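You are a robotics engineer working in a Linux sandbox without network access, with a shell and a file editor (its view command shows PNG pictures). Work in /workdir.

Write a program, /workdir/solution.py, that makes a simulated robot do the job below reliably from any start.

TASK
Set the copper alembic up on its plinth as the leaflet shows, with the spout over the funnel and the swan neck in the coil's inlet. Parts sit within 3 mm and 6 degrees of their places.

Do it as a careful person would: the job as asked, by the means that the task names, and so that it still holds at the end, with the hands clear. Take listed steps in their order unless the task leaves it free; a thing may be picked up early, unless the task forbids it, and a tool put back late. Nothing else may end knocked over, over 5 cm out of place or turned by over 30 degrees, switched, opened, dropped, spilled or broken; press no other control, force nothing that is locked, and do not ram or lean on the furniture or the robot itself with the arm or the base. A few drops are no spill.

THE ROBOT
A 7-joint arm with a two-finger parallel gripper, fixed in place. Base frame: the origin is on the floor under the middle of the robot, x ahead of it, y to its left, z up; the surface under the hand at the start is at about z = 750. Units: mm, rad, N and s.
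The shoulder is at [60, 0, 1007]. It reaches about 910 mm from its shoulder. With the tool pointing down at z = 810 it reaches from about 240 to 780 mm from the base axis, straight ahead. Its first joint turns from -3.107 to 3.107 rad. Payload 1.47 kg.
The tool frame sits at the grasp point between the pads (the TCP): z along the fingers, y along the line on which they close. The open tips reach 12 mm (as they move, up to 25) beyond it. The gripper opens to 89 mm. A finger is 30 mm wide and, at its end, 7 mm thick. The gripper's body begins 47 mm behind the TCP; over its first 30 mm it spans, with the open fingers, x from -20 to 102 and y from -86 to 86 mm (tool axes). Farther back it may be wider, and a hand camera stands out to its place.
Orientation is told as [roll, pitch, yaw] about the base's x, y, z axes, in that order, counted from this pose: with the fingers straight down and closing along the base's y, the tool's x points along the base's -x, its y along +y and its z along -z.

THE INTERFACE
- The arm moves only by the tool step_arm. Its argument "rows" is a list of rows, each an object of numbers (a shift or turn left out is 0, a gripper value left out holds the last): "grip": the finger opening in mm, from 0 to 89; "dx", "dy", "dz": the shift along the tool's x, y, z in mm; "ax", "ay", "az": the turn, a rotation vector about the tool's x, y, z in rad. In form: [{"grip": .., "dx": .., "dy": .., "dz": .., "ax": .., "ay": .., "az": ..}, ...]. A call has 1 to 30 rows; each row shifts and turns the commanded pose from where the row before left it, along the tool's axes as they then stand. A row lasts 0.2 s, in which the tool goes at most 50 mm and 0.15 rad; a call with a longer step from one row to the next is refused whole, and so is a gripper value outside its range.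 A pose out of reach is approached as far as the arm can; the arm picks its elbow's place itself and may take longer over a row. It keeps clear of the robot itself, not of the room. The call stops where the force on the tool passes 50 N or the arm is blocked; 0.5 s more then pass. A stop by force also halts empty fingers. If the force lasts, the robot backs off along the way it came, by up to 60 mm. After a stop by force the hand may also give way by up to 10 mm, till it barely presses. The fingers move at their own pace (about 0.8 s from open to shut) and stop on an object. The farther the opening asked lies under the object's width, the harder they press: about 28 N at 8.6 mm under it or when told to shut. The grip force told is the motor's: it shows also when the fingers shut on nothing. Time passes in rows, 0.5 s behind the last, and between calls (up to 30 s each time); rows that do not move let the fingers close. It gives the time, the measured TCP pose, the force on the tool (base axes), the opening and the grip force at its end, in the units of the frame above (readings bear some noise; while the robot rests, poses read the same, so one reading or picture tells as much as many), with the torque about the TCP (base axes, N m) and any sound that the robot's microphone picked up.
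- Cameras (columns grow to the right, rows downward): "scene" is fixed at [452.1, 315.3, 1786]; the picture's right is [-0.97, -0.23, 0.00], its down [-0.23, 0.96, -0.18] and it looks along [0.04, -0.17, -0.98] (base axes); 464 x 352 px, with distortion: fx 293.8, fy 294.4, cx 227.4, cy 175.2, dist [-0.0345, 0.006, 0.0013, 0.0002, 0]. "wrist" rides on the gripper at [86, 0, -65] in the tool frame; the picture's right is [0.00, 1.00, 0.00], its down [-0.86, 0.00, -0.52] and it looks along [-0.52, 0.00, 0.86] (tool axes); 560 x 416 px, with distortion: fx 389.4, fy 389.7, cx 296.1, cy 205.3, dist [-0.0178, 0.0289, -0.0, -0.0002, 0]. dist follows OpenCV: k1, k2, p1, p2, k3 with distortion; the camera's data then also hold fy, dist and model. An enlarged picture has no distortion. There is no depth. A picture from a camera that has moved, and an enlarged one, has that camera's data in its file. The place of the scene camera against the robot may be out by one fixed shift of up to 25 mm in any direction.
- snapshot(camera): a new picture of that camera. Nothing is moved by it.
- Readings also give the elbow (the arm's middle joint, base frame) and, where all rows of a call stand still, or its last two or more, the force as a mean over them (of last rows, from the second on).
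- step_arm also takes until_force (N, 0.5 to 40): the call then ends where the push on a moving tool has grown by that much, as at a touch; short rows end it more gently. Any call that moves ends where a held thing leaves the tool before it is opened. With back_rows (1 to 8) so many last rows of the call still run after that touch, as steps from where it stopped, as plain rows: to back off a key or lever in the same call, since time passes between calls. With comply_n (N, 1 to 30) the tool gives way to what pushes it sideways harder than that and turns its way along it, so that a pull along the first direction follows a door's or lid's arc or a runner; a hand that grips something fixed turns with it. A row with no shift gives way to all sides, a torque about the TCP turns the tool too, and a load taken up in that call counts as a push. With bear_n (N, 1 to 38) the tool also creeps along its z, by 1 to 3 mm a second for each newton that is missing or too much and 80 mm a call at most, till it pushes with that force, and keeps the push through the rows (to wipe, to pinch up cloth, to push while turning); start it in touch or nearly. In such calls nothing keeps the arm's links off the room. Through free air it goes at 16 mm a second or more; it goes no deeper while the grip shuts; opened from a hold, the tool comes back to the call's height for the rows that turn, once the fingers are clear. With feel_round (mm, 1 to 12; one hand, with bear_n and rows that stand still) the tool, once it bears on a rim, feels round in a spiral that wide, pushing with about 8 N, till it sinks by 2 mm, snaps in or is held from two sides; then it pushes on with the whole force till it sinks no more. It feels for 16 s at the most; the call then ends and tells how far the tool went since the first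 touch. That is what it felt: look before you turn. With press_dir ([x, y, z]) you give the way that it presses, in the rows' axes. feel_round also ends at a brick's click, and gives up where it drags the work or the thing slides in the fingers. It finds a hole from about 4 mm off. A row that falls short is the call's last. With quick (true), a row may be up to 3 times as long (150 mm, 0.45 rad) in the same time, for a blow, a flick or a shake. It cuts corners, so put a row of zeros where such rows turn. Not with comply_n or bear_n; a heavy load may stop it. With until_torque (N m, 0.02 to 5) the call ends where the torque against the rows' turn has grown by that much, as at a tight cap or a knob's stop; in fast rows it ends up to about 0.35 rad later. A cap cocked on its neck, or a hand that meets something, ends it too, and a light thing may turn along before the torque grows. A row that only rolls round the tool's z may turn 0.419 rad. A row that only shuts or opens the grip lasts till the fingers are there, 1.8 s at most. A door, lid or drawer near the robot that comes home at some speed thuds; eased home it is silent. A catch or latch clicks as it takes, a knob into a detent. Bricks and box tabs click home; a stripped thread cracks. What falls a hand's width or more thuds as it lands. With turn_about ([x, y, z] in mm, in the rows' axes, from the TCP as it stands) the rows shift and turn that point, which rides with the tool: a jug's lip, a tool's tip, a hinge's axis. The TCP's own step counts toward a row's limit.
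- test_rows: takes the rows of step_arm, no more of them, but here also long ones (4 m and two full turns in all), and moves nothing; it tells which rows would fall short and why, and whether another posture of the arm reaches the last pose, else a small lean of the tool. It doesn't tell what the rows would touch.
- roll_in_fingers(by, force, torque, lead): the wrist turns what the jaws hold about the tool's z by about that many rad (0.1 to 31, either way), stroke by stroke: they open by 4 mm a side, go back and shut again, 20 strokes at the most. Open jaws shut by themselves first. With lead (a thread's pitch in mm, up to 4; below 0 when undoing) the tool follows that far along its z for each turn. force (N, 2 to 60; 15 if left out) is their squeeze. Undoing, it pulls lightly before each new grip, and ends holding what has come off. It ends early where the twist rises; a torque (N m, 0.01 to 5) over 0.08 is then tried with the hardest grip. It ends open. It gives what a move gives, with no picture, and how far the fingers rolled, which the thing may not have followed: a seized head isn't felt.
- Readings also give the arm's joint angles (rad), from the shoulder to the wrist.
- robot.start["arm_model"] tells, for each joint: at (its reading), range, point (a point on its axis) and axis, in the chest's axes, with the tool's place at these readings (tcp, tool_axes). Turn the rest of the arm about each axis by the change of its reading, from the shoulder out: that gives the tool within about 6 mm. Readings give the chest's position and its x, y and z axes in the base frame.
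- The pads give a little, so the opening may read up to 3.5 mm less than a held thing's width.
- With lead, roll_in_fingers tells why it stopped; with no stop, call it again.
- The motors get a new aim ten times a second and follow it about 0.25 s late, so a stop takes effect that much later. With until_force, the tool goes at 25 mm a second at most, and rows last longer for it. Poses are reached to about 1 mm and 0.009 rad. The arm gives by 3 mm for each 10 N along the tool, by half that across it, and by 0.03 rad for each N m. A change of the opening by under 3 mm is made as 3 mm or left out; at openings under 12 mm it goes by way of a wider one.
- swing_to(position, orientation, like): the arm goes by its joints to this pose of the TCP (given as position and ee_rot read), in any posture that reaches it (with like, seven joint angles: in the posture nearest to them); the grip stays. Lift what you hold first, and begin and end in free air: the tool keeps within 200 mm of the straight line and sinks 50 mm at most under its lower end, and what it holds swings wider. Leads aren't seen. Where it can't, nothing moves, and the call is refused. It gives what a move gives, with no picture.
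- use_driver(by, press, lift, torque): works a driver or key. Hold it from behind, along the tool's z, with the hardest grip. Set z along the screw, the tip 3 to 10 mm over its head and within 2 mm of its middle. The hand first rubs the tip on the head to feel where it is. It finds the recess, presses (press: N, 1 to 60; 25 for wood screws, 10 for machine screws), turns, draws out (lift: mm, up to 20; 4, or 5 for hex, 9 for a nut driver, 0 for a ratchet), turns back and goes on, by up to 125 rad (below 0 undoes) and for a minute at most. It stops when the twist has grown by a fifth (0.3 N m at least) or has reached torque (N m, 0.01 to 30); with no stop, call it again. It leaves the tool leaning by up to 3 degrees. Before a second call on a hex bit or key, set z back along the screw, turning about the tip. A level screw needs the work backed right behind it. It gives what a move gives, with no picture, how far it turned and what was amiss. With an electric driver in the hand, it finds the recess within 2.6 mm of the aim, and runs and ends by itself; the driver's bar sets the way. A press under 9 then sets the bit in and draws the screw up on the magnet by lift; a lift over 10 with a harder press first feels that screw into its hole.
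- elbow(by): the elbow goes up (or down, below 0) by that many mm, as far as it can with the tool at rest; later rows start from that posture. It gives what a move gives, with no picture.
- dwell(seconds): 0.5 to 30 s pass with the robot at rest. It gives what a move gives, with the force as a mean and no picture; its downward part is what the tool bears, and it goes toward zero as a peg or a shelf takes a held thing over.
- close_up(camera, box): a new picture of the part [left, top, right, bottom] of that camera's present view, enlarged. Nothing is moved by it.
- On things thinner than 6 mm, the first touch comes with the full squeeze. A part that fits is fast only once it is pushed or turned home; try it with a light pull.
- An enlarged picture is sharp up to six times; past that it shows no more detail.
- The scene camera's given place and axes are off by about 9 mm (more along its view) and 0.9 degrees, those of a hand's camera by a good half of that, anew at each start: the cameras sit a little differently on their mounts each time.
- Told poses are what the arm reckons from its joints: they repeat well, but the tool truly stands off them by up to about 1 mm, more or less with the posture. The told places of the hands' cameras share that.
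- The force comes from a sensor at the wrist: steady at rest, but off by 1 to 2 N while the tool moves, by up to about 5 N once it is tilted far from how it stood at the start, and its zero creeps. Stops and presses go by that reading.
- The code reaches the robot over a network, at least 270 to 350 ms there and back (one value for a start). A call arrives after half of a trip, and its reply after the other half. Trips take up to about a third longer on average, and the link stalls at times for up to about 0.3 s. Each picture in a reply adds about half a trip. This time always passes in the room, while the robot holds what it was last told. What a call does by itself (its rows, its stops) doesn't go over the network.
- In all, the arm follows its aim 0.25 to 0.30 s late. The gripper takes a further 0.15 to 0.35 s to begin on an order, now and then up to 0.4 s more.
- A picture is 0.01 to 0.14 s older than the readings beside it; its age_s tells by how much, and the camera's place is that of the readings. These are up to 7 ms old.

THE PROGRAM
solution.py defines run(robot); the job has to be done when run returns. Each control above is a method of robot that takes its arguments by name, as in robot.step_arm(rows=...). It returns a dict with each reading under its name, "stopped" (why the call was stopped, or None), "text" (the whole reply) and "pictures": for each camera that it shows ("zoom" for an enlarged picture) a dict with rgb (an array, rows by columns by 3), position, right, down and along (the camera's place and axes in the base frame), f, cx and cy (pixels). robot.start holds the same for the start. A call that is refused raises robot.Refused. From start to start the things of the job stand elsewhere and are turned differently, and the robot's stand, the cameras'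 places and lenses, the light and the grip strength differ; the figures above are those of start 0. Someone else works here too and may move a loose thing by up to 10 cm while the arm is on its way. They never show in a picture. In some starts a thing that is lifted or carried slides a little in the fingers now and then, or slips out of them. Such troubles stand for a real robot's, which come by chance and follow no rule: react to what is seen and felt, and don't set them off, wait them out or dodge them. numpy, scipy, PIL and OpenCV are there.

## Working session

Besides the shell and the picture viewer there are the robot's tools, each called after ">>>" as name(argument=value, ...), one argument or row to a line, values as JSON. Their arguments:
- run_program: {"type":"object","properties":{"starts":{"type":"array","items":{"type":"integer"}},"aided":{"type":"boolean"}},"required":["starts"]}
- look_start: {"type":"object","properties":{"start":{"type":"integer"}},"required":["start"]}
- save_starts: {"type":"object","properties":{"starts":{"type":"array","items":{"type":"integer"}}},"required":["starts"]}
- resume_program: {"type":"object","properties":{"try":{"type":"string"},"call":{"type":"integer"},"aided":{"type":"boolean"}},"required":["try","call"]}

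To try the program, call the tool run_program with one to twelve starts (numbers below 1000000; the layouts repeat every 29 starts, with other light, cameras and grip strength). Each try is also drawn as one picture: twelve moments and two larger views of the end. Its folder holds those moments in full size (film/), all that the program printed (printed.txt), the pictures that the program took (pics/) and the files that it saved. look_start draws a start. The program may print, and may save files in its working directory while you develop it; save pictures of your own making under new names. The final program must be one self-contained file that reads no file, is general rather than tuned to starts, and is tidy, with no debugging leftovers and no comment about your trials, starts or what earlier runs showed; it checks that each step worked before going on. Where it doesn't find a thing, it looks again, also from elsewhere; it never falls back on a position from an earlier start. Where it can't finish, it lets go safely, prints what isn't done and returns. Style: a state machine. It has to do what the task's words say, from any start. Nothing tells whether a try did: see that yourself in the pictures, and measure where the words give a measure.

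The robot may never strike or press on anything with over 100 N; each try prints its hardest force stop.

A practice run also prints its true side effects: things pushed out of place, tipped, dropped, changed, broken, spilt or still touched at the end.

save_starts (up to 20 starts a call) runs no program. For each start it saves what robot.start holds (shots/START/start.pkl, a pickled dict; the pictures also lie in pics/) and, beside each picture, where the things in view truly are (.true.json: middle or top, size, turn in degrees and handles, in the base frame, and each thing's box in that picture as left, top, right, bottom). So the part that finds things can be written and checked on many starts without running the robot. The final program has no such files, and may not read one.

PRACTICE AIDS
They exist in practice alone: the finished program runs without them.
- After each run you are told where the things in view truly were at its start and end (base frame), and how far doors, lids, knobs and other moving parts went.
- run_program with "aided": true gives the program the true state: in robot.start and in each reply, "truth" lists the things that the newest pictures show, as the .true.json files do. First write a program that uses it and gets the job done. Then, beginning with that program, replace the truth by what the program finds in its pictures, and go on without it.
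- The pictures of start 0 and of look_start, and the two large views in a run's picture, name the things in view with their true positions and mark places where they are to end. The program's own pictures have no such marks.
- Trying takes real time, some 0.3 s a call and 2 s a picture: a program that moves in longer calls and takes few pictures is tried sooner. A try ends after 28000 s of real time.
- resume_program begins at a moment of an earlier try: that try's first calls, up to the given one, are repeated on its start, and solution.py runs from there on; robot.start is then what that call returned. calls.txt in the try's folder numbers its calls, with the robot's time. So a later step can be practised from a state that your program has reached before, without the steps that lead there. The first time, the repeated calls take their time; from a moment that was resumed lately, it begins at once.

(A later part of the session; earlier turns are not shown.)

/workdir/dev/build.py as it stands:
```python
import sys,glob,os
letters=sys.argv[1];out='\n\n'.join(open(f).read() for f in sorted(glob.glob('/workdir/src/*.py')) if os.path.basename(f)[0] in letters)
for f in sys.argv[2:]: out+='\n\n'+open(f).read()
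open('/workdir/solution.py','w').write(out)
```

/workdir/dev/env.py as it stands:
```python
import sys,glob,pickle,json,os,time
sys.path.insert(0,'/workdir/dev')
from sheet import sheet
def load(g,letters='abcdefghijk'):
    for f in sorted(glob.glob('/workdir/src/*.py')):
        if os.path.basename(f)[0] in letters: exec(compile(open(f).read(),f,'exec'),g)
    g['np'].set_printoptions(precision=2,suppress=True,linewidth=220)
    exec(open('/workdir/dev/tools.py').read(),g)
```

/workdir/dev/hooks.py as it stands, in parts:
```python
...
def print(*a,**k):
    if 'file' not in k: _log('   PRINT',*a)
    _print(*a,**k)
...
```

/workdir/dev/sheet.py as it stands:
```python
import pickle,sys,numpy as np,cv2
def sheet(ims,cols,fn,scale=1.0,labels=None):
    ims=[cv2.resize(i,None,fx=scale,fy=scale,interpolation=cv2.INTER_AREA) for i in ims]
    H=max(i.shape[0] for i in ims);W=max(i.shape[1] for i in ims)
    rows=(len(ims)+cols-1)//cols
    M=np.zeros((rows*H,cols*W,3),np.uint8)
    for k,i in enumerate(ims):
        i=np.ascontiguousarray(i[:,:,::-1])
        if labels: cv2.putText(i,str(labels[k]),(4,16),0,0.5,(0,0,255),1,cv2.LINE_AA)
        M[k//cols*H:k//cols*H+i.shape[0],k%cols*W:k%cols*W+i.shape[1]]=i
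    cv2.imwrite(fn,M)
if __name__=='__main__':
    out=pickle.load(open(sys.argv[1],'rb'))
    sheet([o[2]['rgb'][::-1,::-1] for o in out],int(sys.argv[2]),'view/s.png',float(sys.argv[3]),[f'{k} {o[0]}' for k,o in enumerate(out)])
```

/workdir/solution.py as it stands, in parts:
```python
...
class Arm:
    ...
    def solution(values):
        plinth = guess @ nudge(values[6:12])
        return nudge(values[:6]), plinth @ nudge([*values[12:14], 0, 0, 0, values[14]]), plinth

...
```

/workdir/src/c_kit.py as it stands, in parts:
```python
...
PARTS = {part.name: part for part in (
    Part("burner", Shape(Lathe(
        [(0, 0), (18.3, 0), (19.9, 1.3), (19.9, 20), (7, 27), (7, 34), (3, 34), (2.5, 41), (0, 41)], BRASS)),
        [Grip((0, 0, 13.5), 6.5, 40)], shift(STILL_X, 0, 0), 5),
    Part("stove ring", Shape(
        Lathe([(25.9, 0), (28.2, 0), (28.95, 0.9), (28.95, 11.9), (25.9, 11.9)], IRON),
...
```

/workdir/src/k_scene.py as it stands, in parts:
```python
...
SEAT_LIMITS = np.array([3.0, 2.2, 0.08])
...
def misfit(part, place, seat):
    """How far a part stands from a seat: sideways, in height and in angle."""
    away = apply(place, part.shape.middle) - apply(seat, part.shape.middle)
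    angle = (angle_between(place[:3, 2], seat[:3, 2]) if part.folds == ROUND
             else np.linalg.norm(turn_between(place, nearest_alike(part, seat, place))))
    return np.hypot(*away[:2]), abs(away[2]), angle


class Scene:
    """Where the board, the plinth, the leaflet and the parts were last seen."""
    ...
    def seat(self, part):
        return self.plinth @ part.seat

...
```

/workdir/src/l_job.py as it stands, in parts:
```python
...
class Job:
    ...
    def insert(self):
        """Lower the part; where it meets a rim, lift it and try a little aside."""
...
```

>>> run_program(
  starts=[1023,1027,1015,1018,1019,1020,1022,1025,1026,1028,1031,1032],
)

```text
start 1023: the program ran to its end; ended at 869 s after 465 calls; force stops 0; side effects: none; picture: runs/028_start1023/film.png
truly, at the start (base frame, mm): spirit burner middle [762.0, 171.0, 770.0], turned 65.0 degrees; stove ring middle [485.0, 272.0, 785.0], turned 77.0 degrees; copper boiler middle [701.0, 292.0, 792.0], turned 179.0 degrees; copper column middle [613.0, 301.0, 783.0], turned -23.0 degrees; petal sieve middle [364.0, -68.0, 781.0], turned -57.0 degrees; onion helmet middle [602.0, 196.0, 789.0], turned 150.0 degrees; cooler pedestal middle [578.0, -240.0, 802.0], turned 178.0 degrees; receiver phial middle [461.0, 33.0, 785.0], turned 26.0 degrees; phial funnel middle [445.0, 179.0, 776.0], turned -178.0 degrees; cooling bucket middle [441.0, -344.0, 790.0], turned 125.0 degrees; cooling coil middle [372.0, 97.0, 792.0], turned 60.0 degrees; swan neck pipe middle [679.0, -248.0, 801.0], turned -90.0 degrees; dial thermometer middle [715.0, -239.0, 765.0], turned 125.0 degrees; alembic kit board middle [556.0, 0.0, 783.0], turned -90.0 degrees; walnut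 plinth middle [604.0, 0.0, 769.0], turned -90.0 degrees
truly, at the end (base frame, mm): spirit burner middle [603.0, 91.0, 793.0], turned -41.0 degrees; stove ring middle [603.0, 91.0, 799.0], turned 30.0 degrees; copper boiler middle [604.0, 90.0, 853.0], turned -151.0 degrees; copper column middle [604.0, 90.0, 903.0], turned -37.0 degrees; onion helmet middle [604.0, 90.0, 949.0], turned -108.0 degrees; cooler pedestal middle [603.0, -49.0, 816.0], turned -152.0 degrees; receiver phial middle [604.0, -107.0, 799.0], turned -33.0 degrees; phial funnel middle [604.0, -106.0, 830.0], turned 94.0 degrees; cooling bucket middle [604.0, -67.0, 885.0], turned -90.0 degrees; cooling coil middle [604.0, -50.0, 899.0], turned -88.0 degrees; swan neck pipe middle [604.0, 22.0, 965.0], turned -90.0 degrees; dial thermometer middle [605.0, 90.0, 1012.0], turned -90.0 degrees; alembic kit board middle [556.0, 0.0, 783.0], turned -90.0 degrees; walnut plinth middle [604.0, 0.0, 769.0], turned -90.0 degrees; alembic leaflet middle [899.0, -105.0, 883.0], turned -81.0 degrees
The helmet is not where it was.
The alembic is set up.

start 1027: the program ran to its end; ended at 983 s after 490 calls; force stops 0; side effects: none; picture: runs/028_start1027/film.png
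truly, at the start (base frame, mm): spirit burner middle [431.0, 50.0, 779.0], turned -94.0 degrees; stove ring middle [534.0, 392.0, 781.0], turned -89.0 degrees; copper boiler middle [563.0, 244.0, 792.0], turned 171.0 degrees; copper column middle [372.0, 283.0, 779.0], turned -96.0 degrees; petal sieve middle [760.0, 180.0, 777.0], turned 17.0 degrees; onion helmet middle [640.0, 368.0, 789.0], turned 81.0 degrees; cooler pedestal middle [578.0, -204.0, 802.0], turned -36.0 degrees; receiver phial middle [392.0, 119.0, 785.0], turned -46.0 degrees; phial funnel middle [367.0, -334.0, 760.0], turned -111.0 degrees; cooling bucket middle [476.0, -335.0, 790.0], turned -54.0 degrees; cooling coil middle [607.0, -322.0, 796.0], turned -88.0 degrees; swan neck pipe middle [679.0, -248.0, 801.0], turned -90.0 degrees; dial thermometer middle [505.0, -195.0, 765.0], turned -116.0 degrees; alembic kit board middle [556.0, 0.0, 783.0], turned -90.0 degrees; walnut plinth middle [603.0, 0.0, 769.0], turned -90.0 degrees
truly, at the end (base frame, mm): spirit burner middle [603.0, 90.0, 793.0], turned -80.0 degrees; stove ring middle [604.0, 90.0, 799.0], turned -30.0 degrees; copper boiler middle [604.0, 91.0, 853.0], turned 155.0 degrees; copper column middle [604.0, 91.0, 903.0], turned -156.0 degrees; onion helmet middle [605.0, 91.0, 949.0], turned 95.0 degrees; cooler pedestal middle [604.0, -50.0, 816.0], turned 33.0 degrees; receiver phial middle [604.0, -107.0, 799.0], turned -148.0 degrees; phial funnel middle [604.0, -107.0, 830.0], turned 163.0 degrees; cooling bucket middle [604.0, -66.0, 885.0], turned -90.0 degrees; cooling coil middle [604.0, -49.0, 899.0], turned -87.0 degrees; swan neck pipe middle [605.0, 23.0, 965.0], turned -90.0 degrees; dial thermometer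 middle [604.0, 91.0, 1012.0], turned -90.0 degrees; alembic kit board middle [556.0, 0.0, 783.0], turned -90.0 degrees; walnut plinth middle [604.0, 0.0, 769.0], turned -90.0 degrees
carry: the arm stopped: stopped in row 6: the held thing left the tool; the commanded pose is now the measured one
The pedestal is not where it was.
The alembic is set up.

start 1015: the program ran to its end; ended at 827 s after 439 calls; force stops 0; side effects: none; picture: runs/028_start1015/film.png
truly, at the start (base frame, mm): spirit burner middle [502.0, 271.0, 779.0], turned -141.0 degrees; stove ring middle [495.0, 378.0, 785.0], turned -161.0 degrees; copper boiler middle [589.0, 300.0, 792.0], turned -2.0 degrees; copper column middle [563.0, 486.0, 779.0], turned -66.0 degrees; petal sieve middle [499.0, 185.0, 786.0], turned 81.0 degrees; onion helmet middle [750.0, 319.0, 789.0], turned 158.0 degrees; cooler pedestal middle [509.0, -113.0, 802.0], turned -76.0 degrees; receiver phial middle [420.0, 154.0, 776.0], turned 125.0 degrees; phial funnel middle [578.0, -298.0, 767.0], turned -9.0 degrees; cooling bucket middle [449.0, 46.0, 790.0], turned -60.0 degrees; cooling coil middle [414.0, -93.0, 791.0], turned 27.0 degrees; swan neck pipe middle [729.0, -148.0, 801.0], turned -90.0 degrees; dial thermometer middle [533.0, -47.0, 765.0], turned 154.0 degrees; alembic kit board middle [606.0, 100.0, 783.0], turned -90.0 degrees; walnut plinth middle [653.0, 100.0, 769.0], turned -90.0 degrees
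truly, at the end (base frame, mm): spirit burner middle [654.0, 190.0, 793.0], turned -156.0 degrees; stove ring middle [654.0, 191.0, 799.0], turned 150.0 degrees; copper boiler middle [654.0, 191.0, 853.0], turned -17.0 degrees; copper column middle [654.0, 191.0, 903.0], turned 128.0 degrees; onion helmet middle [654.0, 190.0, 949.0], turned 143.0 degrees; cooler pedestal middle [653.0, 50.0, 816.0], turned -61.0 degrees; receiver phial middle [654.0, -7.0, 799.0], turned 20.0 degrees; phial funnel middle [653.0, -8.0, 830.0], turned 96.0 degrees; cooling bucket middle [654.0, 34.0, 885.0], turned -90.0 degrees; cooling coil middle [654.0, 51.0, 899.0], turned -88.0 degrees; swan neck pipe middle [654.0, 122.0, 965.0], turned -90.0 degrees; dial thermometer middle [654.0, 190.0, 1012.0], turned -90.0 degrees; alembic kit board middle [606.0, 100.0, 783.0], turned -90.0 degrees; walnut plinth middle [653.0, 100.0, 769.0], turned -90.0 degrees
The alembic is set up.

start 1018: the program ran to its end; ended at 1005 s after 524 calls; force stops 0; side effects: none; picture: runs/028_start1018/film.png
truly, at the start (base frame, mm): spirit burner middle [856.0, 120.0, 770.0], turned -178.0 degrees; stove ring middle [422.0, 379.0, 783.0], turned 161.0 degrees; copper boiler middle [580.0, 319.0, 792.0], turned 14.0 degrees; copper column middle [371.0, 38.0, 779.0], turned 40.0 degrees; petal sieve middle [597.0, 218.0, 786.0], turned -121.0 degrees; onion helmet middle [457.0, 145.0, 789.0], turned -115.0 degrees; cooler pedestal middle [612.0, -330.0, 802.0], turned -3.0 degrees; receiver phial middle [408.0, -63.0, 785.0], turned 7.0 degrees; phial funnel middle [370.0, 232.0, 767.0], turned -164.0 degrees; cooling bucket middle [503.0, -235.0, 790.0],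 turned 174.0 degrees; cooling coil middle [406.0, -186.0, 796.0], turned -144.0 degrees; swan neck pipe middle [679.0, -248.0, 801.0], turned -90.0 degrees; dial thermometer middle [464.0, -370.0, 765.0], turned -173.0 degrees; alembic kit board middle [556.0, 0.0, 783.0], turned -90.0 degrees; walnut plinth middle [603.0, 0.0, 769.0], turned -90.0 degrees
truly, at the end (base frame, mm): spirit burner middle [603.0, 91.0, 793.0], turned -13.0 degrees; stove ring middle [604.0, 91.0, 799.0], turned 149.0 degrees; copper boiler middle [604.0, 91.0, 853.0], turned -1.0 degrees; copper column middle [604.0, 90.0, 903.0], turned -5.0 degrees; onion helmet middle [604.0, 90.0, 949.0], turned 5.0 degrees; cooler pedestal middle [604.0, -49.0, 816.0], turned -14.0 degrees; receiver phial middle [603.0, -108.0, 799.0], turned -53.0 degrees; phial funnel middle [604.0, -108.0, 830.0], turned 91.0 degrees; cooling bucket middle [604.0, -66.0, 885.0], turned -90.0 degrees; cooling coil middle [605.0, -49.0, 899.0], turned -90.0 degrees; swan neck pipe middle [604.0, 23.0, 965.0], turned -90.0 degrees; dial thermometer middle [603.0, 91.0, 1012.0], turned -90.0 degrees; alembic kit board middle [556.0, 0.0, 783.0], turned -90.0 degrees; walnut plinth middle [604.0, 0.0, 769.0], turned -90.0 degrees; alembic leaflet middle [872.0, -197.0, 883.0], turned -92.0 degrees
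carry: the arm stopped: stopped in row 9: the held thing left the tool; the commanded pose is now the measured one
The pedestal is not where it was.
grasp: the arm stopped: stopped in row 5: the held thing left the tool; the commanded pose is now the measured one
The pedestal is not where it was.
grasp: the arm stopped: stopped in row 5: the held thing left the tool; the commanded pose is now the measured one
The bucket is not where it was.
The alembic is set up.

start 1019: the program ran to its end; ended at 880 s after 441 calls; force stops 0; side effects: none; picture: runs/028_start1019/film.png
truly, at the start (base frame, mm): spirit burner middle [474.0, -72.0, 775.0], turned -15.0 degrees; stove ring middle [531.0, 382.0, 783.0], turned -107.0 degrees; copper boiler middle [696.0, 348.0, 792.0], turned -138.0 degrees; copper column middle [559.0, 268.0, 783.0], turned 26.0 degrees; petal sieve middle [473.0, 140.0, 783.0], turned 76.0 degrees; onion helmet middle [847.0, 181.0, 784.0], turned -50.0 degrees; cooler pedestal middle [539.0, 25.0, 802.0], turned -63.0 degrees; receiver phial middle [740.0, -224.0, 785.0], turned 179.0 degrees; phial funnel middle [585.0, 153.0, 776.0], turned -77.0 degrees; cooling bucket middle [528.0, -351.0, 790.0], turned 89.0 degrees; cooling coil middle [592.0, -178.0, 796.0], turned -159.0 degrees; swan neck pipe middle [779.0, -248.0, 801.0], turned -90.0 degrees; dial thermometer middle [643.0, -271.0, 765.0], turned -147.0 degrees
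truly, at the end (base frame, mm): stove ring middle [703.0, 91.0, 799.0], turned 90.0 degrees; copper boiler middle [704.0, 91.0, 853.0], turned -153.0 degrees; copper column middle [704.0, 90.0, 903.0], turned 12.0 degrees; onion helmet middle [703.0, 90.0, 949.0], turned 56.0 degrees; cooler pedestal middle [704.0, -50.0, 816.0], turned -63.0 degrees; receiver phial middle [704.0, -107.0, 799.0], turned -122.0 degrees; phial funnel middle [704.0, -107.0, 830.0], turned 177.0 degrees; cooling bucket middle [704.0, -67.0, 885.0], turned -90.0 degrees; cooling coil middle [704.0, -49.0, 899.0], turned -90.0 degrees; swan neck pipe middle [703.0, 22.0, 965.0], turned -90.0 degrees; dial thermometer middle [702.0, 90.0, 1012.0], turned -90.0 degrees; alembic kit board middle [656.0, 0.0, 783.0], turned -90.0 degrees; walnut plinth middle [704.0, 0.0, 769.0], turned -90.0 degrees
The alembic is set up.

start 1020: the program ran to its end; ended at 901 s after 483 calls; force stops 0; side effects: none; picture: runs/028_start1020/film.png
truly, at the start (base frame, mm): spirit burner middle [461.0, 221.0, 779.0], turned 51.0 degrees; stove ring middle [429.0, 351.0, 785.0], turned 51.0 degrees; copper boiler middle [588.0, 351.0, 792.0], turned -161.0 degrees; copper column middle [717.0, 109.0, 774.0], turned 158.0 degrees; petal sieve middle [345.0, 352.0, 786.0], turned -5.0 degrees; onion helmet middle [549.0, 203.0, 789.0], turned -32.0 degrees; cooler pedestal middle [391.0, -185.0, 802.0], turned -157.0 degrees; receiver phial middle [316.0, -211.0, 776.0], turned 97.0 degrees; phial funnel middle [407.0, 41.0, 776.0], turned 176.0 degrees; cooling bucket middle [436.0, -388.0, 783.0], turned 140.0 degrees; cooling coil middle [572.0, -298.0, 796.0], turned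 -23.0 degrees; swan neck pipe middle [629.0, -248.0, 801.0], turned -90.0 degrees; dial thermometer middle [377.0, -62.0, 765.0], turned 14.0 degrees; alembic kit board middle [506.0, 0.0, 783.0], turned -90.0 degrees; walnut plinth middle [553.0, 0.0, 769.0], turned -90.0 degrees
truly, at the end (base frame, mm): spirit burner middle [554.0, 89.0, 793.0], turned 36.0 degrees; stove ring middle [554.0, 90.0, 799.0], turned 90.0 degrees; copper boiler middle [554.0, 89.0, 853.0], turned -177.0 degrees; copper column middle [554.0, 89.0, 903.0], turned 158.0 degrees; onion helmet middle [555.0, 89.0, 949.0], turned 13.0 degrees; cooler pedestal middle [554.0, -50.0, 816.0], turned -128.0 degrees; receiver phial middle [553.0, -107.0, 799.0], turned 22.0 degrees; phial funnel middle [554.0, -108.0, 830.0], turned 131.0 degrees; cooling bucket middle [553.0, -67.0, 885.0], turned -90.0 degrees; cooling coil middle [553.0, -50.0, 899.0], turned -88.0 degrees; swan neck pipe middle [554.0, 22.0, 965.0], turned -90.0 degrees; dial thermometer middle [555.0, 89.0, 1012.0], turned -90.0 degrees; alembic kit board middle [506.0, 0.0, 783.0], turned -90.0 degrees; walnut plinth middle [554.0, 0.0, 769.0], turned -90.0 degrees; alembic leaflet middle [806.0, -186.0, 883.0], turned -87.0 degrees
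The alembic is set up.

start 1022: the program ran to its end; ended at 1034 s after 530 calls; force stops 0; side effects: none; picture: runs/028_start1022/film.png
truly, at the start (base frame, mm): spirit burner middle [585.0, 35.0, 779.0], turned 96.0 degrees; stove ring middle [592.0, 323.0, 785.0], turned 16.0 degrees; copper boiler middle [767.0, 339.0, 792.0], turned -42.0 degrees; copper column middle [640.0, 409.0, 783.0], turned -156.0 degrees; petal sieve middle [469.0, 333.0, 782.0], turned 157.0 degrees; onion helmet middle [844.0, 221.0, 784.0], turned 28.0 degrees; cooler pedestal middle [722.0, -153.0, 802.0], turned -28.0 degrees; receiver phial middle [496.0, 18.0, 785.0], turned 167.0 degrees; phial funnel middle [469.0, -36.0, 767.0], turned -33.0 degrees; cooling bucket middle [566.0, -289.0, 790.0], turned -126.0 degrees; cooling coil middle [522.0, 170.0, 796.0], turned -134.0 degrees; swan neck pipe middle [779.0, -198.0, 801.0], turned -90.0 degrees; dial thermometer middle [561.0, -97.0, 765.0], turned 20.0 degrees; alembic kit board middle [656.0, 50.0, 783.0], turned -90.0 degrees; walnut plinth middle [703.0, 50.0, 769.0], turned -90.0 degrees
truly, at the end (base frame, mm): stove ring middle [705.0, 140.0, 799.0], turned -30.0 degrees; copper boiler middle [706.0, 141.0, 853.0], turned -13.0 degrees; copper column middle [706.0, 140.0, 903.0], turned -172.0 degrees; onion helmet middle [706.0, 141.0, 949.0], turned -6.0 degrees; cooler pedestal middle [703.0, 1.0, 816.0], turned -13.0 degrees; receiver phial middle [704.0, -57.0, 799.0], turned 106.0 degrees; phial funnel middle [705.0, -57.0, 830.0], turned -108.0 degrees; cooling bucket middle [704.0, -15.0, 885.0], turned -90.0 degrees; cooling coil middle [705.0, 2.0, 899.0],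 turned -92.0 degrees; swan neck pipe middle [706.0, 73.0, 965.0], turned -90.0 degrees; dial thermometer middle [705.0, 142.0, 1012.0], turned -90.0 degrees; walnut plinth middle [704.0, 50.0, 769.0], turned -90.0 degrees; alembic kit board middle [656.0, 50.0, 783.0], turned -90.0 degrees
insert: the arm stopped: stopped in row 4: the held thing left the tool; the commanded pose is now the measured one
The swan neck is not where it was.
grasp: things have changed round the thermometer
The alembic is set up.

start 1025: the program ran to its end; ended at 891 s after 460 calls; force stops 0; side effects: none; picture: runs/028_start1025/film.png
truly, at the start (base frame, mm): spirit burner middle [374.0, 377.0, 776.0], turned 86.0 degrees; stove ring middle [691.0, 390.0, 785.0], turned -70.0 degrees; copper boiler middle [590.0, 502.0, 785.0], turned -161.0 degrees; copper column middle [549.0, 351.0, 783.0], turned 68.0 degrees; petal sieve middle [363.0, -23.0, 781.0], turned -102.0 degrees; onion helmet middle [668.0, 300.0, 789.0], turned -90.0 degrees; cooler pedestal middle [628.0, -205.0, 802.0], turned 8.0 degrees; receiver phial middle [438.0, 325.0, 785.0], turned 168.0 degrees; phial funnel middle [415.0, 175.0, 776.0], turned -110.0 degrees; cooling bucket middle [515.0, -258.0, 790.0], turned -77.0 degrees; cooling coil middle [483.0, 179.0, 796.0], turned 66.0 degrees; swan neck pipe middle [679.0, -148.0, 801.0], turned -90.0 degrees; dial thermometer middle [550.0, -168.0, 765.0], turned 38.0 degrees; alembic kit board middle [556.0, 100.0, 783.0], turned -90.0 degrees; walnut plinth middle [603.0, 100.0, 769.0], turned -90.0 degrees
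truly, at the end (base frame, mm): stove ring middle [603.0, 190.0, 799.0], turned 91.0 degrees; copper boiler middle [603.0, 190.0, 853.0], turned 80.0 degrees; copper column middle [603.0, 190.0, 903.0], turned 53.0 degrees; onion helmet middle [604.0, 190.0, 949.0], turned -46.0 degrees; cooler pedestal middle [603.0, 50.0, 816.0], turned 22.0 degrees; receiver phial middle [604.0, -8.0, 799.0], turned 48.0 degrees; phial funnel middle [604.0, -8.0, 830.0], turned 160.0 degrees; cooling bucket middle [604.0, 33.0, 885.0], turned -90.0 degrees; cooling coil middle [603.0, 50.0, 899.0], turned -89.0 degrees; swan neck pipe middle [604.0, 122.0, 965.0], turned -90.0 degrees; dial thermometer middle [604.0, 189.0, 1012.0], turned -90.0 degrees; alembic kit board middle [556.0, 100.0, 783.0], turned -90.0 degrees; walnut plinth middle [603.0, 100.0, 769.0], turned -90.0 degrees; alembic leaflet middle [867.0, -27.0, 883.0], turned -94.0 degrees
The helmet is not where it was.
The alembic is set up.

start 1026: the program ran to its end; ended at 858 s after 444 calls; force stops 0; side effects: none; picture: runs/028_start1026/film.png
truly, at the start (base frame, mm): spirit burner middle [362.0, 170.0, 779.0], turned -62.0 degrees; stove ring middle [379.0, 249.0, 785.0], turned 121.0 degrees; copper boiler middle [516.0, 362.0, 792.0], turned 45.0 degrees; copper column middle [464.0, 197.0, 783.0], turned -172.0 degrees; petal sieve middle [315.0, -14.0, 781.0], turned 156.0 degrees; onion helmet middle [557.0, 240.0, 789.0], turned -127.0 degrees; cooler pedestal middle [421.0, 42.0, 802.0], turned 3.0 degrees; receiver phial middle [320.0, -185.0, 776.0], turned 96.0 degrees; phial funnel middle [327.0, -328.0, 767.0], turned 14.0 degrees; cooling bucket middle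 [435.0, -354.0, 790.0], turned 159.0 degrees; cooling coil middle [344.0, -249.0, 796.0], turned 141.0 degrees; swan neck pipe middle [628.0, -248.0, 801.0], turned -90.0 degrees; dial thermometer middle [462.0, -252.0, 765.0], turned -100.0 degrees; alembic kit board middle [506.0, 0.0, 783.0], turned -90.0 degrees; walnut plinth middle [553.0, 0.0, 769.0], turned -90.0 degrees
truly, at the end (base frame, mm): spirit burner middle [553.0, 90.0, 793.0], turned -77.0 degrees; stove ring middle [554.0, 89.0, 799.0], turned 90.0 degrees; copper boiler middle [554.0, 89.0, 853.0], turned 15.0 degrees; copper column middle [553.0, 90.0, 903.0], turned 173.0 degrees; onion helmet middle [554.0, 90.0, 949.0], turned 127.0 degrees; cooler pedestal middle [553.0, -50.0, 816.0], turned 18.0 degrees; receiver phial middle [554.0, -107.0, 799.0], turned 37.0 degrees; phial funnel middle [554.0, -107.0, 830.0], turned 0.0 degrees; cooling bucket middle [554.0, -68.0, 885.0], turned -90.0 degrees; cooling coil middle [554.0, -51.0, 899.0], turned -90.0 degrees; swan neck pipe middle [554.0, 22.0, 965.0], turned -90.0 degrees; dial thermometer middle [553.0, 90.0, 1012.0], turned -90.0 degrees; alembic kit board middle [506.0, 0.0, 783.0], turned -90.0 degrees; walnut plinth middle [554.0, 0.0, 769.0], turned -90.0 degrees; alembic leaflet middle [814.0, -132.0, 883.0], turned -83.0 degrees
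The thermometer is not where it was.
grasp: things have changed round the bucket
The alembic is set up.

start 1028: the program ran to its end; ended at 875 s after 451 calls; force stops 0; side effects: none; picture: runs/028_start1028/film.png
truly, at the start (base frame, mm): spirit burner middle [442.0, 289.0, 779.0], turned 17.0 degrees; stove ring middle [413.0, 418.0, 785.0], turned -93.0 degrees; copper boiler middle [512.0, 435.0, 789.0], turned -18.0 degrees; copper column middle [558.0, 253.0, 783.0], turned 135.0 degrees; petal sieve middle [322.0, -123.0, 782.0], turned -103.0 degrees; onion helmet middle [616.0, 374.0, 789.0], turned 7.0 degrees; cooler pedestal middle [447.0, -115.0, 802.0], turned -124.0 degrees; receiver phial middle [369.0, 72.0, 785.0], turned -46.0 degrees; phial funnel middle [458.0, 165.0, 776.0], turned 60.0 degrees; cooling bucket middle [360.0, -18.0, 790.0], turned -80.0 degrees; cooling coil middle [322.0, -195.0, 793.0], turned 71.0 degrees; swan neck pipe middle [629.0, -198.0, 801.0], turned -90.0 degrees; dial thermometer middle [571.0, -141.0, 765.0], turned -155.0 degrees; walnut plinth middle [553.0, 50.0, 769.0], turned -90.0 degrees; alembic kit board middle [506.0, 50.0, 783.0], turned -90.0 degrees; alembic leaflet middle [837.0, -51.0, 883.0], turned -86.0 degrees
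truly, at the end (base frame, mm): spirit burner middle [554.0, 140.0, 793.0], turned 1.0 degrees; stove ring middle [554.0, 140.0, 799.0], turned -30.0 degrees; copper boiler middle [554.0, 140.0, 853.0], turned 72.0 degrees; copper column middle [553.0, 140.0, 903.0], turned 120.0 degrees; onion helmet middle [554.0, 140.0, 949.0], turned 37.0 degrees; cooler pedestal middle [553.0, 0.0, 816.0], turned -109.0 degrees; receiver phial middle [554.0, -57.0, 799.0], turned -167.0 degrees; phial funnel middle [554.0, -57.0, 830.0], turned -105.0 degrees; cooling bucket middle [554.0, -17.0, 885.0], turned -90.0 degrees; cooling coil middle [553.0, 0.0, 899.0], turned -89.0 degrees; swan neck pipe middle [554.0, 72.0, 965.0], turned -90.0 degrees; dial thermometer middle [554.0, 140.0, 1012.0], turned -90.0 degrees; alembic kit board middle [506.0, 50.0, 783.0], turned -90.0 degrees; walnut plinth middle [554.0, 50.0, 769.0], turned -90.0 degrees; alembic leaflet middle [837.0, -51.0, 883.0], turned -86.0 degrees
The alembic is set up.

start 1031: the program ran to its end; ended at 836 s after 439 calls; force stops 0; side effects: none; picture: runs/028_start1031/film.png
truly, at the start (base frame, mm): spirit burner middle [537.0, 315.0, 779.0], turned -71.0 degrees; stove ring middle [513.0, 245.0, 785.0], turned -90.0 degrees; copper boiler middle [676.0, 304.0, 792.0], turned -4.0 degrees; copper column middle [439.0, 224.0, 783.0], turned 67.0 degrees; petal sieve middle [424.0, 107.0, 783.0], turned 14.0 degrees; onion helmet middle [507.0, 8.0, 789.0], turned 29.0 degrees; cooler pedestal middle [643.0, -358.0, 802.0], turned 79.0 degrees; receiver phial middle [563.0, 102.0, 785.0], turned 6.0 degrees; phial funnel middle [417.0, -329.0, 767.0], turned -65.0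 degrees; cooling bucket middle [502.0, -415.0, 790.0], turned -125.0 degrees; cooling coil middle [676.0, -245.0, 796.0], turned 163.0 degrees; swan neck pipe middle [729.0, -298.0, 801.0], turned -90.0 degrees; dial thermometer middle [464.0, -132.0, 765.0], turned 179.0 degrees; alembic kit board middle [606.0, -50.0, 783.0], turned -90.0 degrees; walnut plinth middle [654.0, -50.0, 769.0], turned -90.0 degrees
truly, at the end (base frame, mm): spirit burner middle [653.0, 40.0, 793.0], turned 5.0 degrees; stove ring middle [654.0, 40.0, 799.0], turned -90.0 degrees; copper boiler middle [653.0, 40.0, 853.0], turned -34.0 degrees; copper column middle [653.0, 41.0, 903.0], turned 36.0 degrees; onion helmet middle [654.0, 41.0, 949.0], turned 144.0 degrees; cooler pedestal middle [654.0, -99.0, 816.0], turned 139.0 degrees; receiver phial middle [654.0, -158.0, 799.0], turned 172.0 degrees; phial funnel middle [654.0, -158.0, 830.0], turned -128.0 degrees; cooling bucket middle [654.0, -117.0, 885.0], turned -89.0 degrees; cooling coil middle [653.0, -100.0, 899.0], turned -89.0 degrees; swan neck pipe middle [654.0, -27.0, 965.0], turned -90.0 degrees; dial thermometer middle [654.0, 41.0, 1012.0], turned -90.0 degrees; alembic kit board middle [606.0, -50.0, 783.0], turned -90.0 degrees; walnut plinth middle [654.0, -50.0, 769.0], turned -90.0 degrees; alembic leaflet middle [921.0, -174.0, 883.0], turned -89.0 degrees
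The alembic is set up.

start 1032: the program ran to its end; ended at 865 s after 441 calls; force stops 0; side effects: none; picture: runs/028_start1032/film.png
truly, at the start (base frame, mm): spirit burner middle [496.0, 431.0, 776.0], turned -76.0 degrees; stove ring middle [409.0, 345.0, 785.0], turned 111.0 degrees; copper boiler middle [711.0, 352.0, 792.0], turned -163.0 degrees; copper column middle [580.0, 381.0, 783.0], turned -41.0 degrees; petal sieve middle [406.0, 197.0, 786.0], turned 103.0 degrees; onion helmet middle [707.0, 178.0, 789.0], turned 49.0 degrees; cooler pedestal middle [619.0, -181.0, 802.0], turned -64.0 degrees; receiver phial middle [483.0, -25.0, 785.0], turned 79.0 degrees; phial funnel middle [462.0, 146.0, 776.0], turned -93.0 degrees; cooling bucket middle [438.0, -238.0, 790.0], turned 20.0 degrees; cooling coil middle [534.0, -347.0, 787.0], turned 104.0 degrees; swan neck pipe middle [678.0, -198.0, 801.0], turned -90.0 degrees; dial thermometer middle [438.0, -157.0, 765.0], turned -79.0 degrees
truly, at the end (base frame, mm): stove ring middle [604.0, 140.0, 799.0], turned 90.0 degrees; copper boiler middle [603.0, 140.0, 853.0], turned -72.0 degrees; copper column middle [603.0, 140.0, 903.0], turned -57.0 degrees; onion helmet middle [602.0, 141.0, 949.0], turned 49.0 degrees; cooler pedestal middle [604.0, 0.0, 816.0], turned -49.0 degrees; receiver phial middle [604.0, -58.0, 799.0], turned -39.0 degrees; phial funnel middle [604.0, -58.0, 830.0], turned 163.0 degrees; cooling bucket middle [604.0, -18.0, 885.0], turned -90.0 degrees; cooling coil middle [604.0, 1.0, 899.0], turned -90.0 degrees; swan neck pipe middle [603.0, 73.0, 965.0], turned -89.0 degrees; dial thermometer middle [602.0, 141.0, 1012.0],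 turned -90.0 degrees; alembic kit board middle [556.0, 50.0, 783.0], turned -90.0 degrees; walnut plinth middle [604.0, 50.0, 769.0], turned -90.0 degrees
The alembic is set up.
```

```bash
cd /workdir
cp -r src /tmp/src_028; for d in runs/028_start*; do echo "== $d $(grep -c 'INSERT' $d/log.txt) inserts $(grep -c 'touched=True' $d/log.txt) touches; $(tail -1 $d/log.txt)"; grep "SOUND\|!!\|dq\[" $d/log.txt | awk '/dq\[/{split($0,a,"dq\\["); split(a[2],b," "); if (b[1]>0.35||b[1]<-0.35) print; next} {print}' | cut -c1-170; done; python - <<'E'
import sys; sys.path.insert(0,'/workdir/dev')
from env import *; load(globals(),'abcdefghijk')
for d in sorted(glob.glob('runs/028_start*')):
    O=pickle.load(open(d+'/out.pkl','rb'));b,p,l,pl=O['scene'];S=Scene(b,p)
    print(d[-4:],' '.join(f"{n[:3]} {m[0]:.1f}/{m[1]:.1f}/{np.degrees(m[2]):.0f}" for n in pl for m in [misfit(PARTS[n],pl[n],S.seat(PARTS[n]))] if (np.array(m)>0.5*SEAT_LIMITS).any()))
E
```

```text
== runs/028_start1015 14 inserts 12 touches;  826.3 #439 END cpu 155 rss 276
== runs/028_start1018 14 inserts 14 touches; 1004.0 #524 END cpu 185 rss 276
 393.3 #206    !! Setback('the arm stopped: stopped in row 9: the held thing left the tool; the commanded pose is now the measured one')
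 457.3 #237    !! Setback('the arm stopped: stopped in row 5: the held thing left the tool; the commanded pose is now the measured one')
 667.0 #348    !! Setback('the arm stopped: stopped in row 5: the held thing left the tool; the commanded pose is now the measured one')
== runs/028_start1019 14 inserts 11 touches;  879.5 #441 END cpu 141 rss 277
== runs/028_start1020 14 inserts 15 touches;  900.2 #483 END cpu 200 rss 277
== runs/028_start1022 16 inserts 23 touches; 1033.1 #530 END cpu 150 rss 276
 844.1 #436    !! Setback('the arm stopped: stopped in row 4: the held thing left the tool; the commanded pose is now the measured one')
 885.2 #457    !! Setback('things have changed round the thermometer')
== runs/028_start1023 15 inserts 15 touches;  868.3 #465 END cpu 143 rss 276
== runs/028_start1025 14 inserts 17 touches;  890.2 #460 END cpu 152 rss 276
== runs/028_start1026 14 inserts 13 touches;  857.4 #444 END cpu 168 rss 276
 504.8 #269    !! Setback('things have changed round the bucket')
== runs/028_start1027 15 inserts 15 touches;  981.9 #490 END cpu 174 rss 277
 413.9 #208    !! Setback('the arm stopped: stopped in row 6: the held thing left the tool; the commanded pose is now the measured one')
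== runs/028_start1028 14 inserts 14 touches;  874.5 #450 END cpu 166 rss 276
== runs/028_start1031 14 inserts 13 touches;  835.0 #439 END cpu 151 rss 277
== runs/028_start1032 14 inserts 13 touches;  864.6 #441 END cpu 150 rss 277
1015 
1018 coi 1.6/0.7/2 swa 0.7/1.2/1 the 0.2/1.2/1
1019 coi 2.4/0.3/2 swa 1.8/2.1/2 the 1.6/2.0/1
1020 boi 1.5/0.1/0 coi 1.8/0.2/3 swa 1.6/0.8/2 the 1.5/1.1/0
1022 boi 1.7/0.5/1 hel 3.8/0.4/0 coi 2.5/0.1/4 the 1.5/0.2/1
1023 fun 1.6/0.2/0
1025 sie 1.5/0.2/0 buc 0.3/1.6/0 coi 0.8/1.1/1 swa 0.4/1.6/0
1026 sto 1.8/0.0/0 swa 0.9/1.8/2
1027 coi 2.0/0.1/2
1028 
1031 the 0.5/1.1/1
1032 sie 1.6/0.3/0 coi 0.9/0.4/3 swa 1.0/1.3/2 the 1.6/0.6/1
```

View /workdir/runs/028_start1022/film.png

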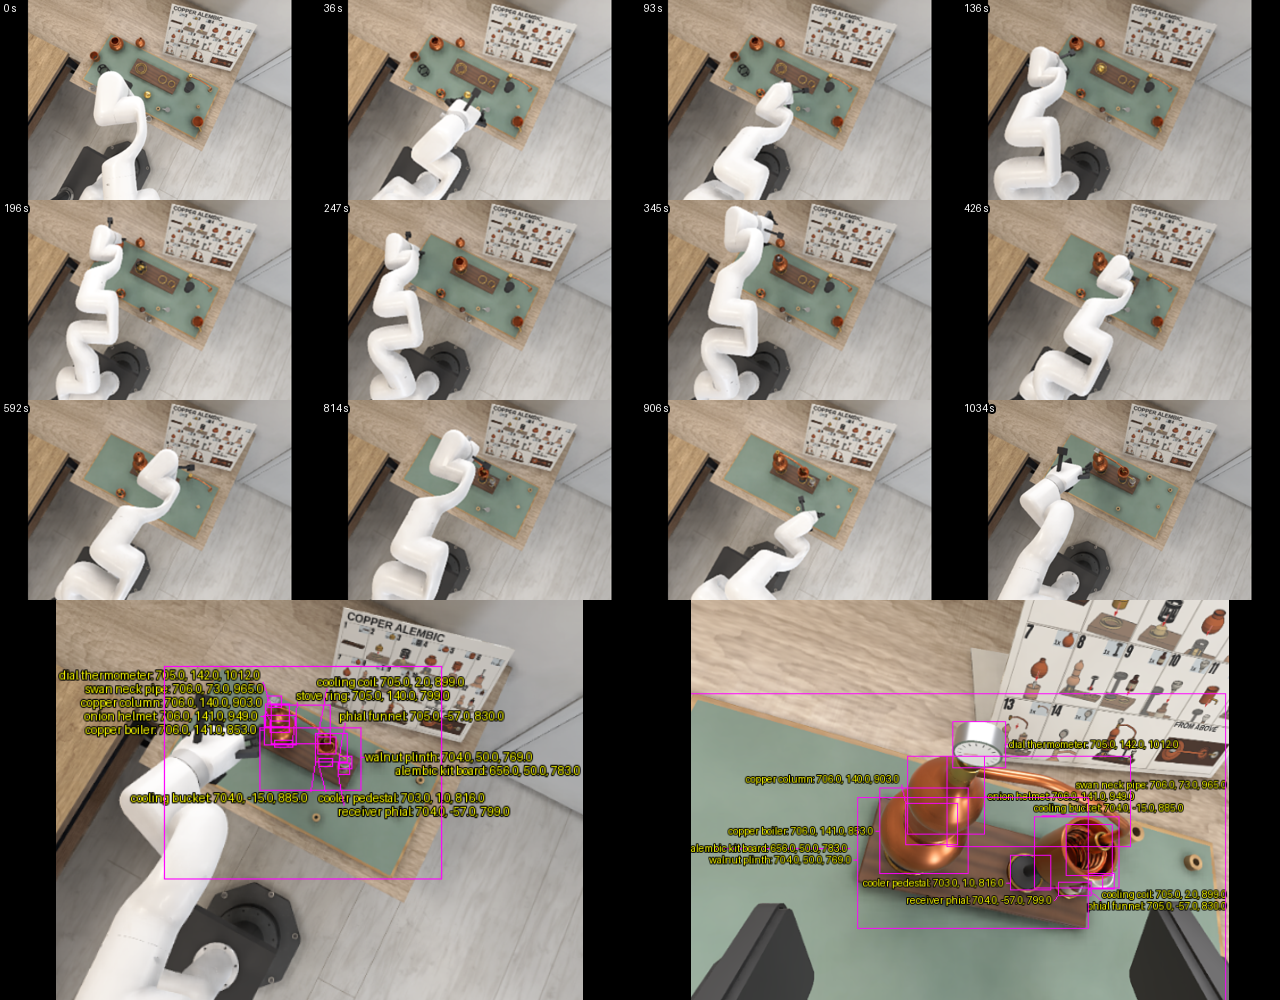

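```bash
cd /workdir && python dev/build.py abcdefghijkl && awk 'length>120{print FILENAME":"FNR": "length}' src/*.py | wc -l; awk 'length>120{print FILENAME":"FNR": "$0}' src/*.py; python - <<'E'
import ast,re,collections
s=open('/workdir/solution.py').read();t=ast.parse(s)
defs=set()
for n in ast.walk(t):
    if isinstance(n,(ast.FunctionDef,ast.ClassDef)): defs.add(n.name)
    if isinstance(n,ast.Name) and isinstance(n.ctx,ast.Store): defs.add(n.id)
    if isinstance(n,ast.Attribute) and isinstance(n.ctx,ast.Store): defs.add(n.attr)
    if isinstance(n,ast.arg): defs.add(n.arg)
    if isinstance(n,ast.alias): defs.add(n.asname or n.name)
used=collections.Counter()
for n in ast.walk(t):
    if isinstance(n,ast.Name) and isinstance(n.ctx,ast.Load): used[n.id]+=1
    if isinstance(n,ast.Attribute) and isinstance(n.ctx,ast.Load): used[n.attr]+=1
print([d for d in defs if not used[d]])
for f in ast.walk(t):
    if isinstance(f,ast.FunctionDef):
        st={n.id for n in ast.walk(f) if isinstance(n,ast.Name) and isinstance(n.ctx,ast.Store)}|{a.arg for a in f.args.args}
        ld={n.id for n in ast.walk(f) if isinstance(n,ast.Name) and isinstance(n.ctx,ast.Load)}
        if st-ld-{'_','self'}: print(f.name,st-ld-{'_','self'})
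print([f.name for f in ast.walk(t) if isinstance(f,(ast.FunctionDef,ast.ClassDef)) and not ast.get_docstring(f) and f.end_lineno-f.lineno>8])
E
wc solution.py; python --version; grep -n "halo\|spread\|stripes\|\.told\|\.number" src/*.py | cut -c1-140
```

```text
27
src/c_kit.py:148:         [Grip((75, 0, 73.85), 14, 7.6, line=(50, 0, -11.7)), Grip((31, 0, 74.4), 12, 7.6, line=(42, 0, 11.7), spare=True),
src/e_robot.py:92:     return (pose(SHOULDER) @ turn(swivel * Z) @ turn(shoulder * Y) @ turn(swerve * Z) @ shift(UPPER_ARM[0], 0, UPPER_ARM[1])
src/i_survey.py:190:                 scores += ((sample(odds[solid.colour], pixels) - 0.3) * sample(seen, pixels) * view.covers(pixels)).mean(1)
src/i_survey.py:204:         return Sighting(part, place, odds * np.sqrt(fit.support * max(0, *self.likeness(part, place, np.zeros((1, 1, 3))))))
src/i_survey.py:222:                     best, *rivals = sorted(map(self.judge, upright[:3] + fallen[:4 + 6 // len(parts)]), key=lambda s: -s.score)
src/i_survey.py:252:             return seen.score * 0.85 ** sum(np.linalg.norm(seen.middle - mirage) < 25 for mirage in mirages) if seen else 0
src/j_planning.py:56:         for (k, lean), depth, aside in itertools.product(enumerate(spins(36, Y)), (0, 2.7, 6, 9, 13, 18), (0, -6, 6, -11, 11)):
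src/j_planning.py:62:                 ways += [(spun, grip.width, cost + 0.4 * (1 + spun[2, 2]), (number, k, m)) for m, spun in enumerate(turns @ tool)]
src/j_planning.py:86:         room = holds.tools[:, :, 3] @ self.places[:, 2].T + lowest[holds.kinds] - (skin[:, 2] - space.above_ground(skin)).min()
src/j_planning.py:102:         return np.where(room > least, np.maximum(0, 0.5 - room) + np.abs(joints[::3, [4, 6]]) @ (0.15, 0.05), np.inf), links
src/j_planning.py:111:         for station, gap, spare in ((there, width + SLACK, 0), (there, width, 0), (back, width + SLACK, 4), (up, width, 2),
src/j_planning.py:169:     return Transfer(spin @ holds.tools[k], holds.widths[k], source, rests[0].rise + LIFT, goal.spun(k) @ inverse(spin), goal,
src/k_scene.py:22:     return [turn(0.55 * np.arctan2(foot, 1.1 * shape.skin[:, 2].mean()) * spun[:3, 1], foot * spun[:3, 0]) for spun in spins(8)]
src/k_scene.py:48:         return part.name in self.places and (misfit(part, self.places[part.name], self.seat(part)) < lenience * SEAT_LIMITS).all()
src/k_scene.py:74:         self.places.update({name: motion @ place for name, place in self.places.items() if self.near_seat(PARTS[name], place)})
src/k_scene.py:133:             rests += [laid(spot, spun @ lying, laid(spot, spun @ steady)) for lying, steady in sides for spun in spins(8)]
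src/k_scene.py:136:         rests += [Rest(holds, self.board @ seat, space, HOLDER_DEPTH, HOLDER_DEPTH) for seat in part.holder if not anyhow]
src/k_scene.py:155:                 if np.linalg.norm((cleared.places.pop(other.name) - self.places[part.name])[:3, 3]) < 170 and cleared.plan(part):
src/l_job.py:8: PROBES = [0 * X, *(reach * heading(first + k * np.pi / 3) for reach, first in ((1.4, 0), (2.5, np.pi / 6)) for k in range(6))]
src/l_job.py:121:                    for tilt, height in ((0, 0), (0, part.sink), (0.2, min(part.sink, 12)), (0.2, part.sink), (0.5, part.sink + 8))
src/l_job.py:151:         place, fit = max((self.refit(views, part, start, (3, 3, 2, 0.08, 0.08, 0.1), (3, 1.8, 1, 0.6)) for start in starts),
src/l_job.py:176:         fits = [self.refit(views, part, turned, (1, 1, 1, 0.04, 0.04, 0.06), (1.5, 0.8, 0.5))[0] for turned in place @ spins(2)]
src/l_job.py:214:             for place, better in best((fitted(self.grasped @ turn(roll * unit(grip.line), grip.middle), leeway, (1.2, 0.6, 0.35))
src/l_job.py:219:             slid = best((fitted(nudge((x, 0, z, 0, tilt, 0)) @ self.grasped, (5, 0.7, 5, 0.03, 0.15, 0.03), (2.5, 1.2), 3.0)
src/l_job.py:221:             for place, better in best((fitted(place, (1.5, 0.7, 1.5, 0.02, 0.04, 0.02), (1.2, 0.6, 0.35)) for place, _ in slid), 1):
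src/l_job.py:296:                 spots = [(last[0] + x, last[1] + y, TABLE_HEIGHT) for x, y in ((-60, -60), (60, -60), (60, 60), (-60, 60))]
src/l_job.py:409:         arm.glide(*(raised(target, height) @ inverse(self.grasped) for height in (goal.rise + 12, goal.sink + 8)), stride=10)
['_', '__init__']
explain {'seen'}
['table', 'edges', 'edges', '__init__', '__init__', '__init__', '__init__', '__init__', 'cost', 'run', 'find_plinth', 'survey', 'choose', 'inspect', 'grasp', 'length']
  2252  13158 111600 solution.py
Python 3.13.15
src/b_solids.py:19:    def __init__(self, profile, colour, frame=np.eye(4), stripes=()):
src/b_solids.py:21:        self.frame, self.stripes = frame, stripes
src/b_solids.py:81:        for r, z in self.stripes:
src/b_solids.py:167:    def __init__(self, *solids, halo=-0.3, grain=4.0):
src/b_solids.py:168:        self.solids, self.halo, self.grain = solids, halo, grain
src/b_solids.py:190:        """Which points lie behind the shape, grown by its halo, seen from the eye."""
src/b_solids.py:193:        chord = (self.radius + self.halo) ** 2 - ((self.middle - points) ** 2).sum(1) + nearest ** 2
src/b_solids.py:201:            hidden[live] = (gap < self.halo).any(1)
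src/b_solids.py:202:            at[live] += ahead[-1] + np.maximum(0.9, 0.7 * (gap[:, -1] - self.halo))
src/c_kit.py:125:         (0, 35)], AMBER, stripes=[(16, 8.8), (16, 27.9)])),
src/d_fitting.py:18:        self.told = pose(picture["position"], axes.as_matrix())
src/d_fitting.py:19:        self.pose = self.told @ mount
src/d_fitting.py:122:    spread: np.ndarray
src/d_fitting.py:129:    pose) for each. leeway is each value's prior spread about zero, and blurs
src/g_arm.py:92:        self.camera_offsets.append((np.c_[np.eye(3), camera[:3, :3]], (view.told - camera)[:3, 3]))
src/g_arm.py:94:        view.told[:3, 3] -= slopes[-3:] @ np.linalg.solve(slopes.T @ slopes + 0.02 * np.eye(6), slopes.T @ offsets)
src/g_arm.py:95:        view.pose, self.aim = view.told @ self.mount, view.told @ inverse(CAMERA)
src/h_board.py:45:        return [(view.told @ mount, plinth if shape is PLINTH else board) for view, shape in pairs]
src/i_survey.py:3:# Each material's colours against the mat's, as middle and spread of the
src/i_survey.py:47:    for material, middle, spread in PALETTE:
src/i_survey.py:48:        misfit = (((tints - np.float32(middle)) / np.float32(spread)) ** 2).sum(-1)
src/i_survey.py:49:        odds[material] += (1 + misfit / 8) ** -5.5 / np.prod(spread)
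src/l_job.py:277:            view.pose = view.told @ mount
```

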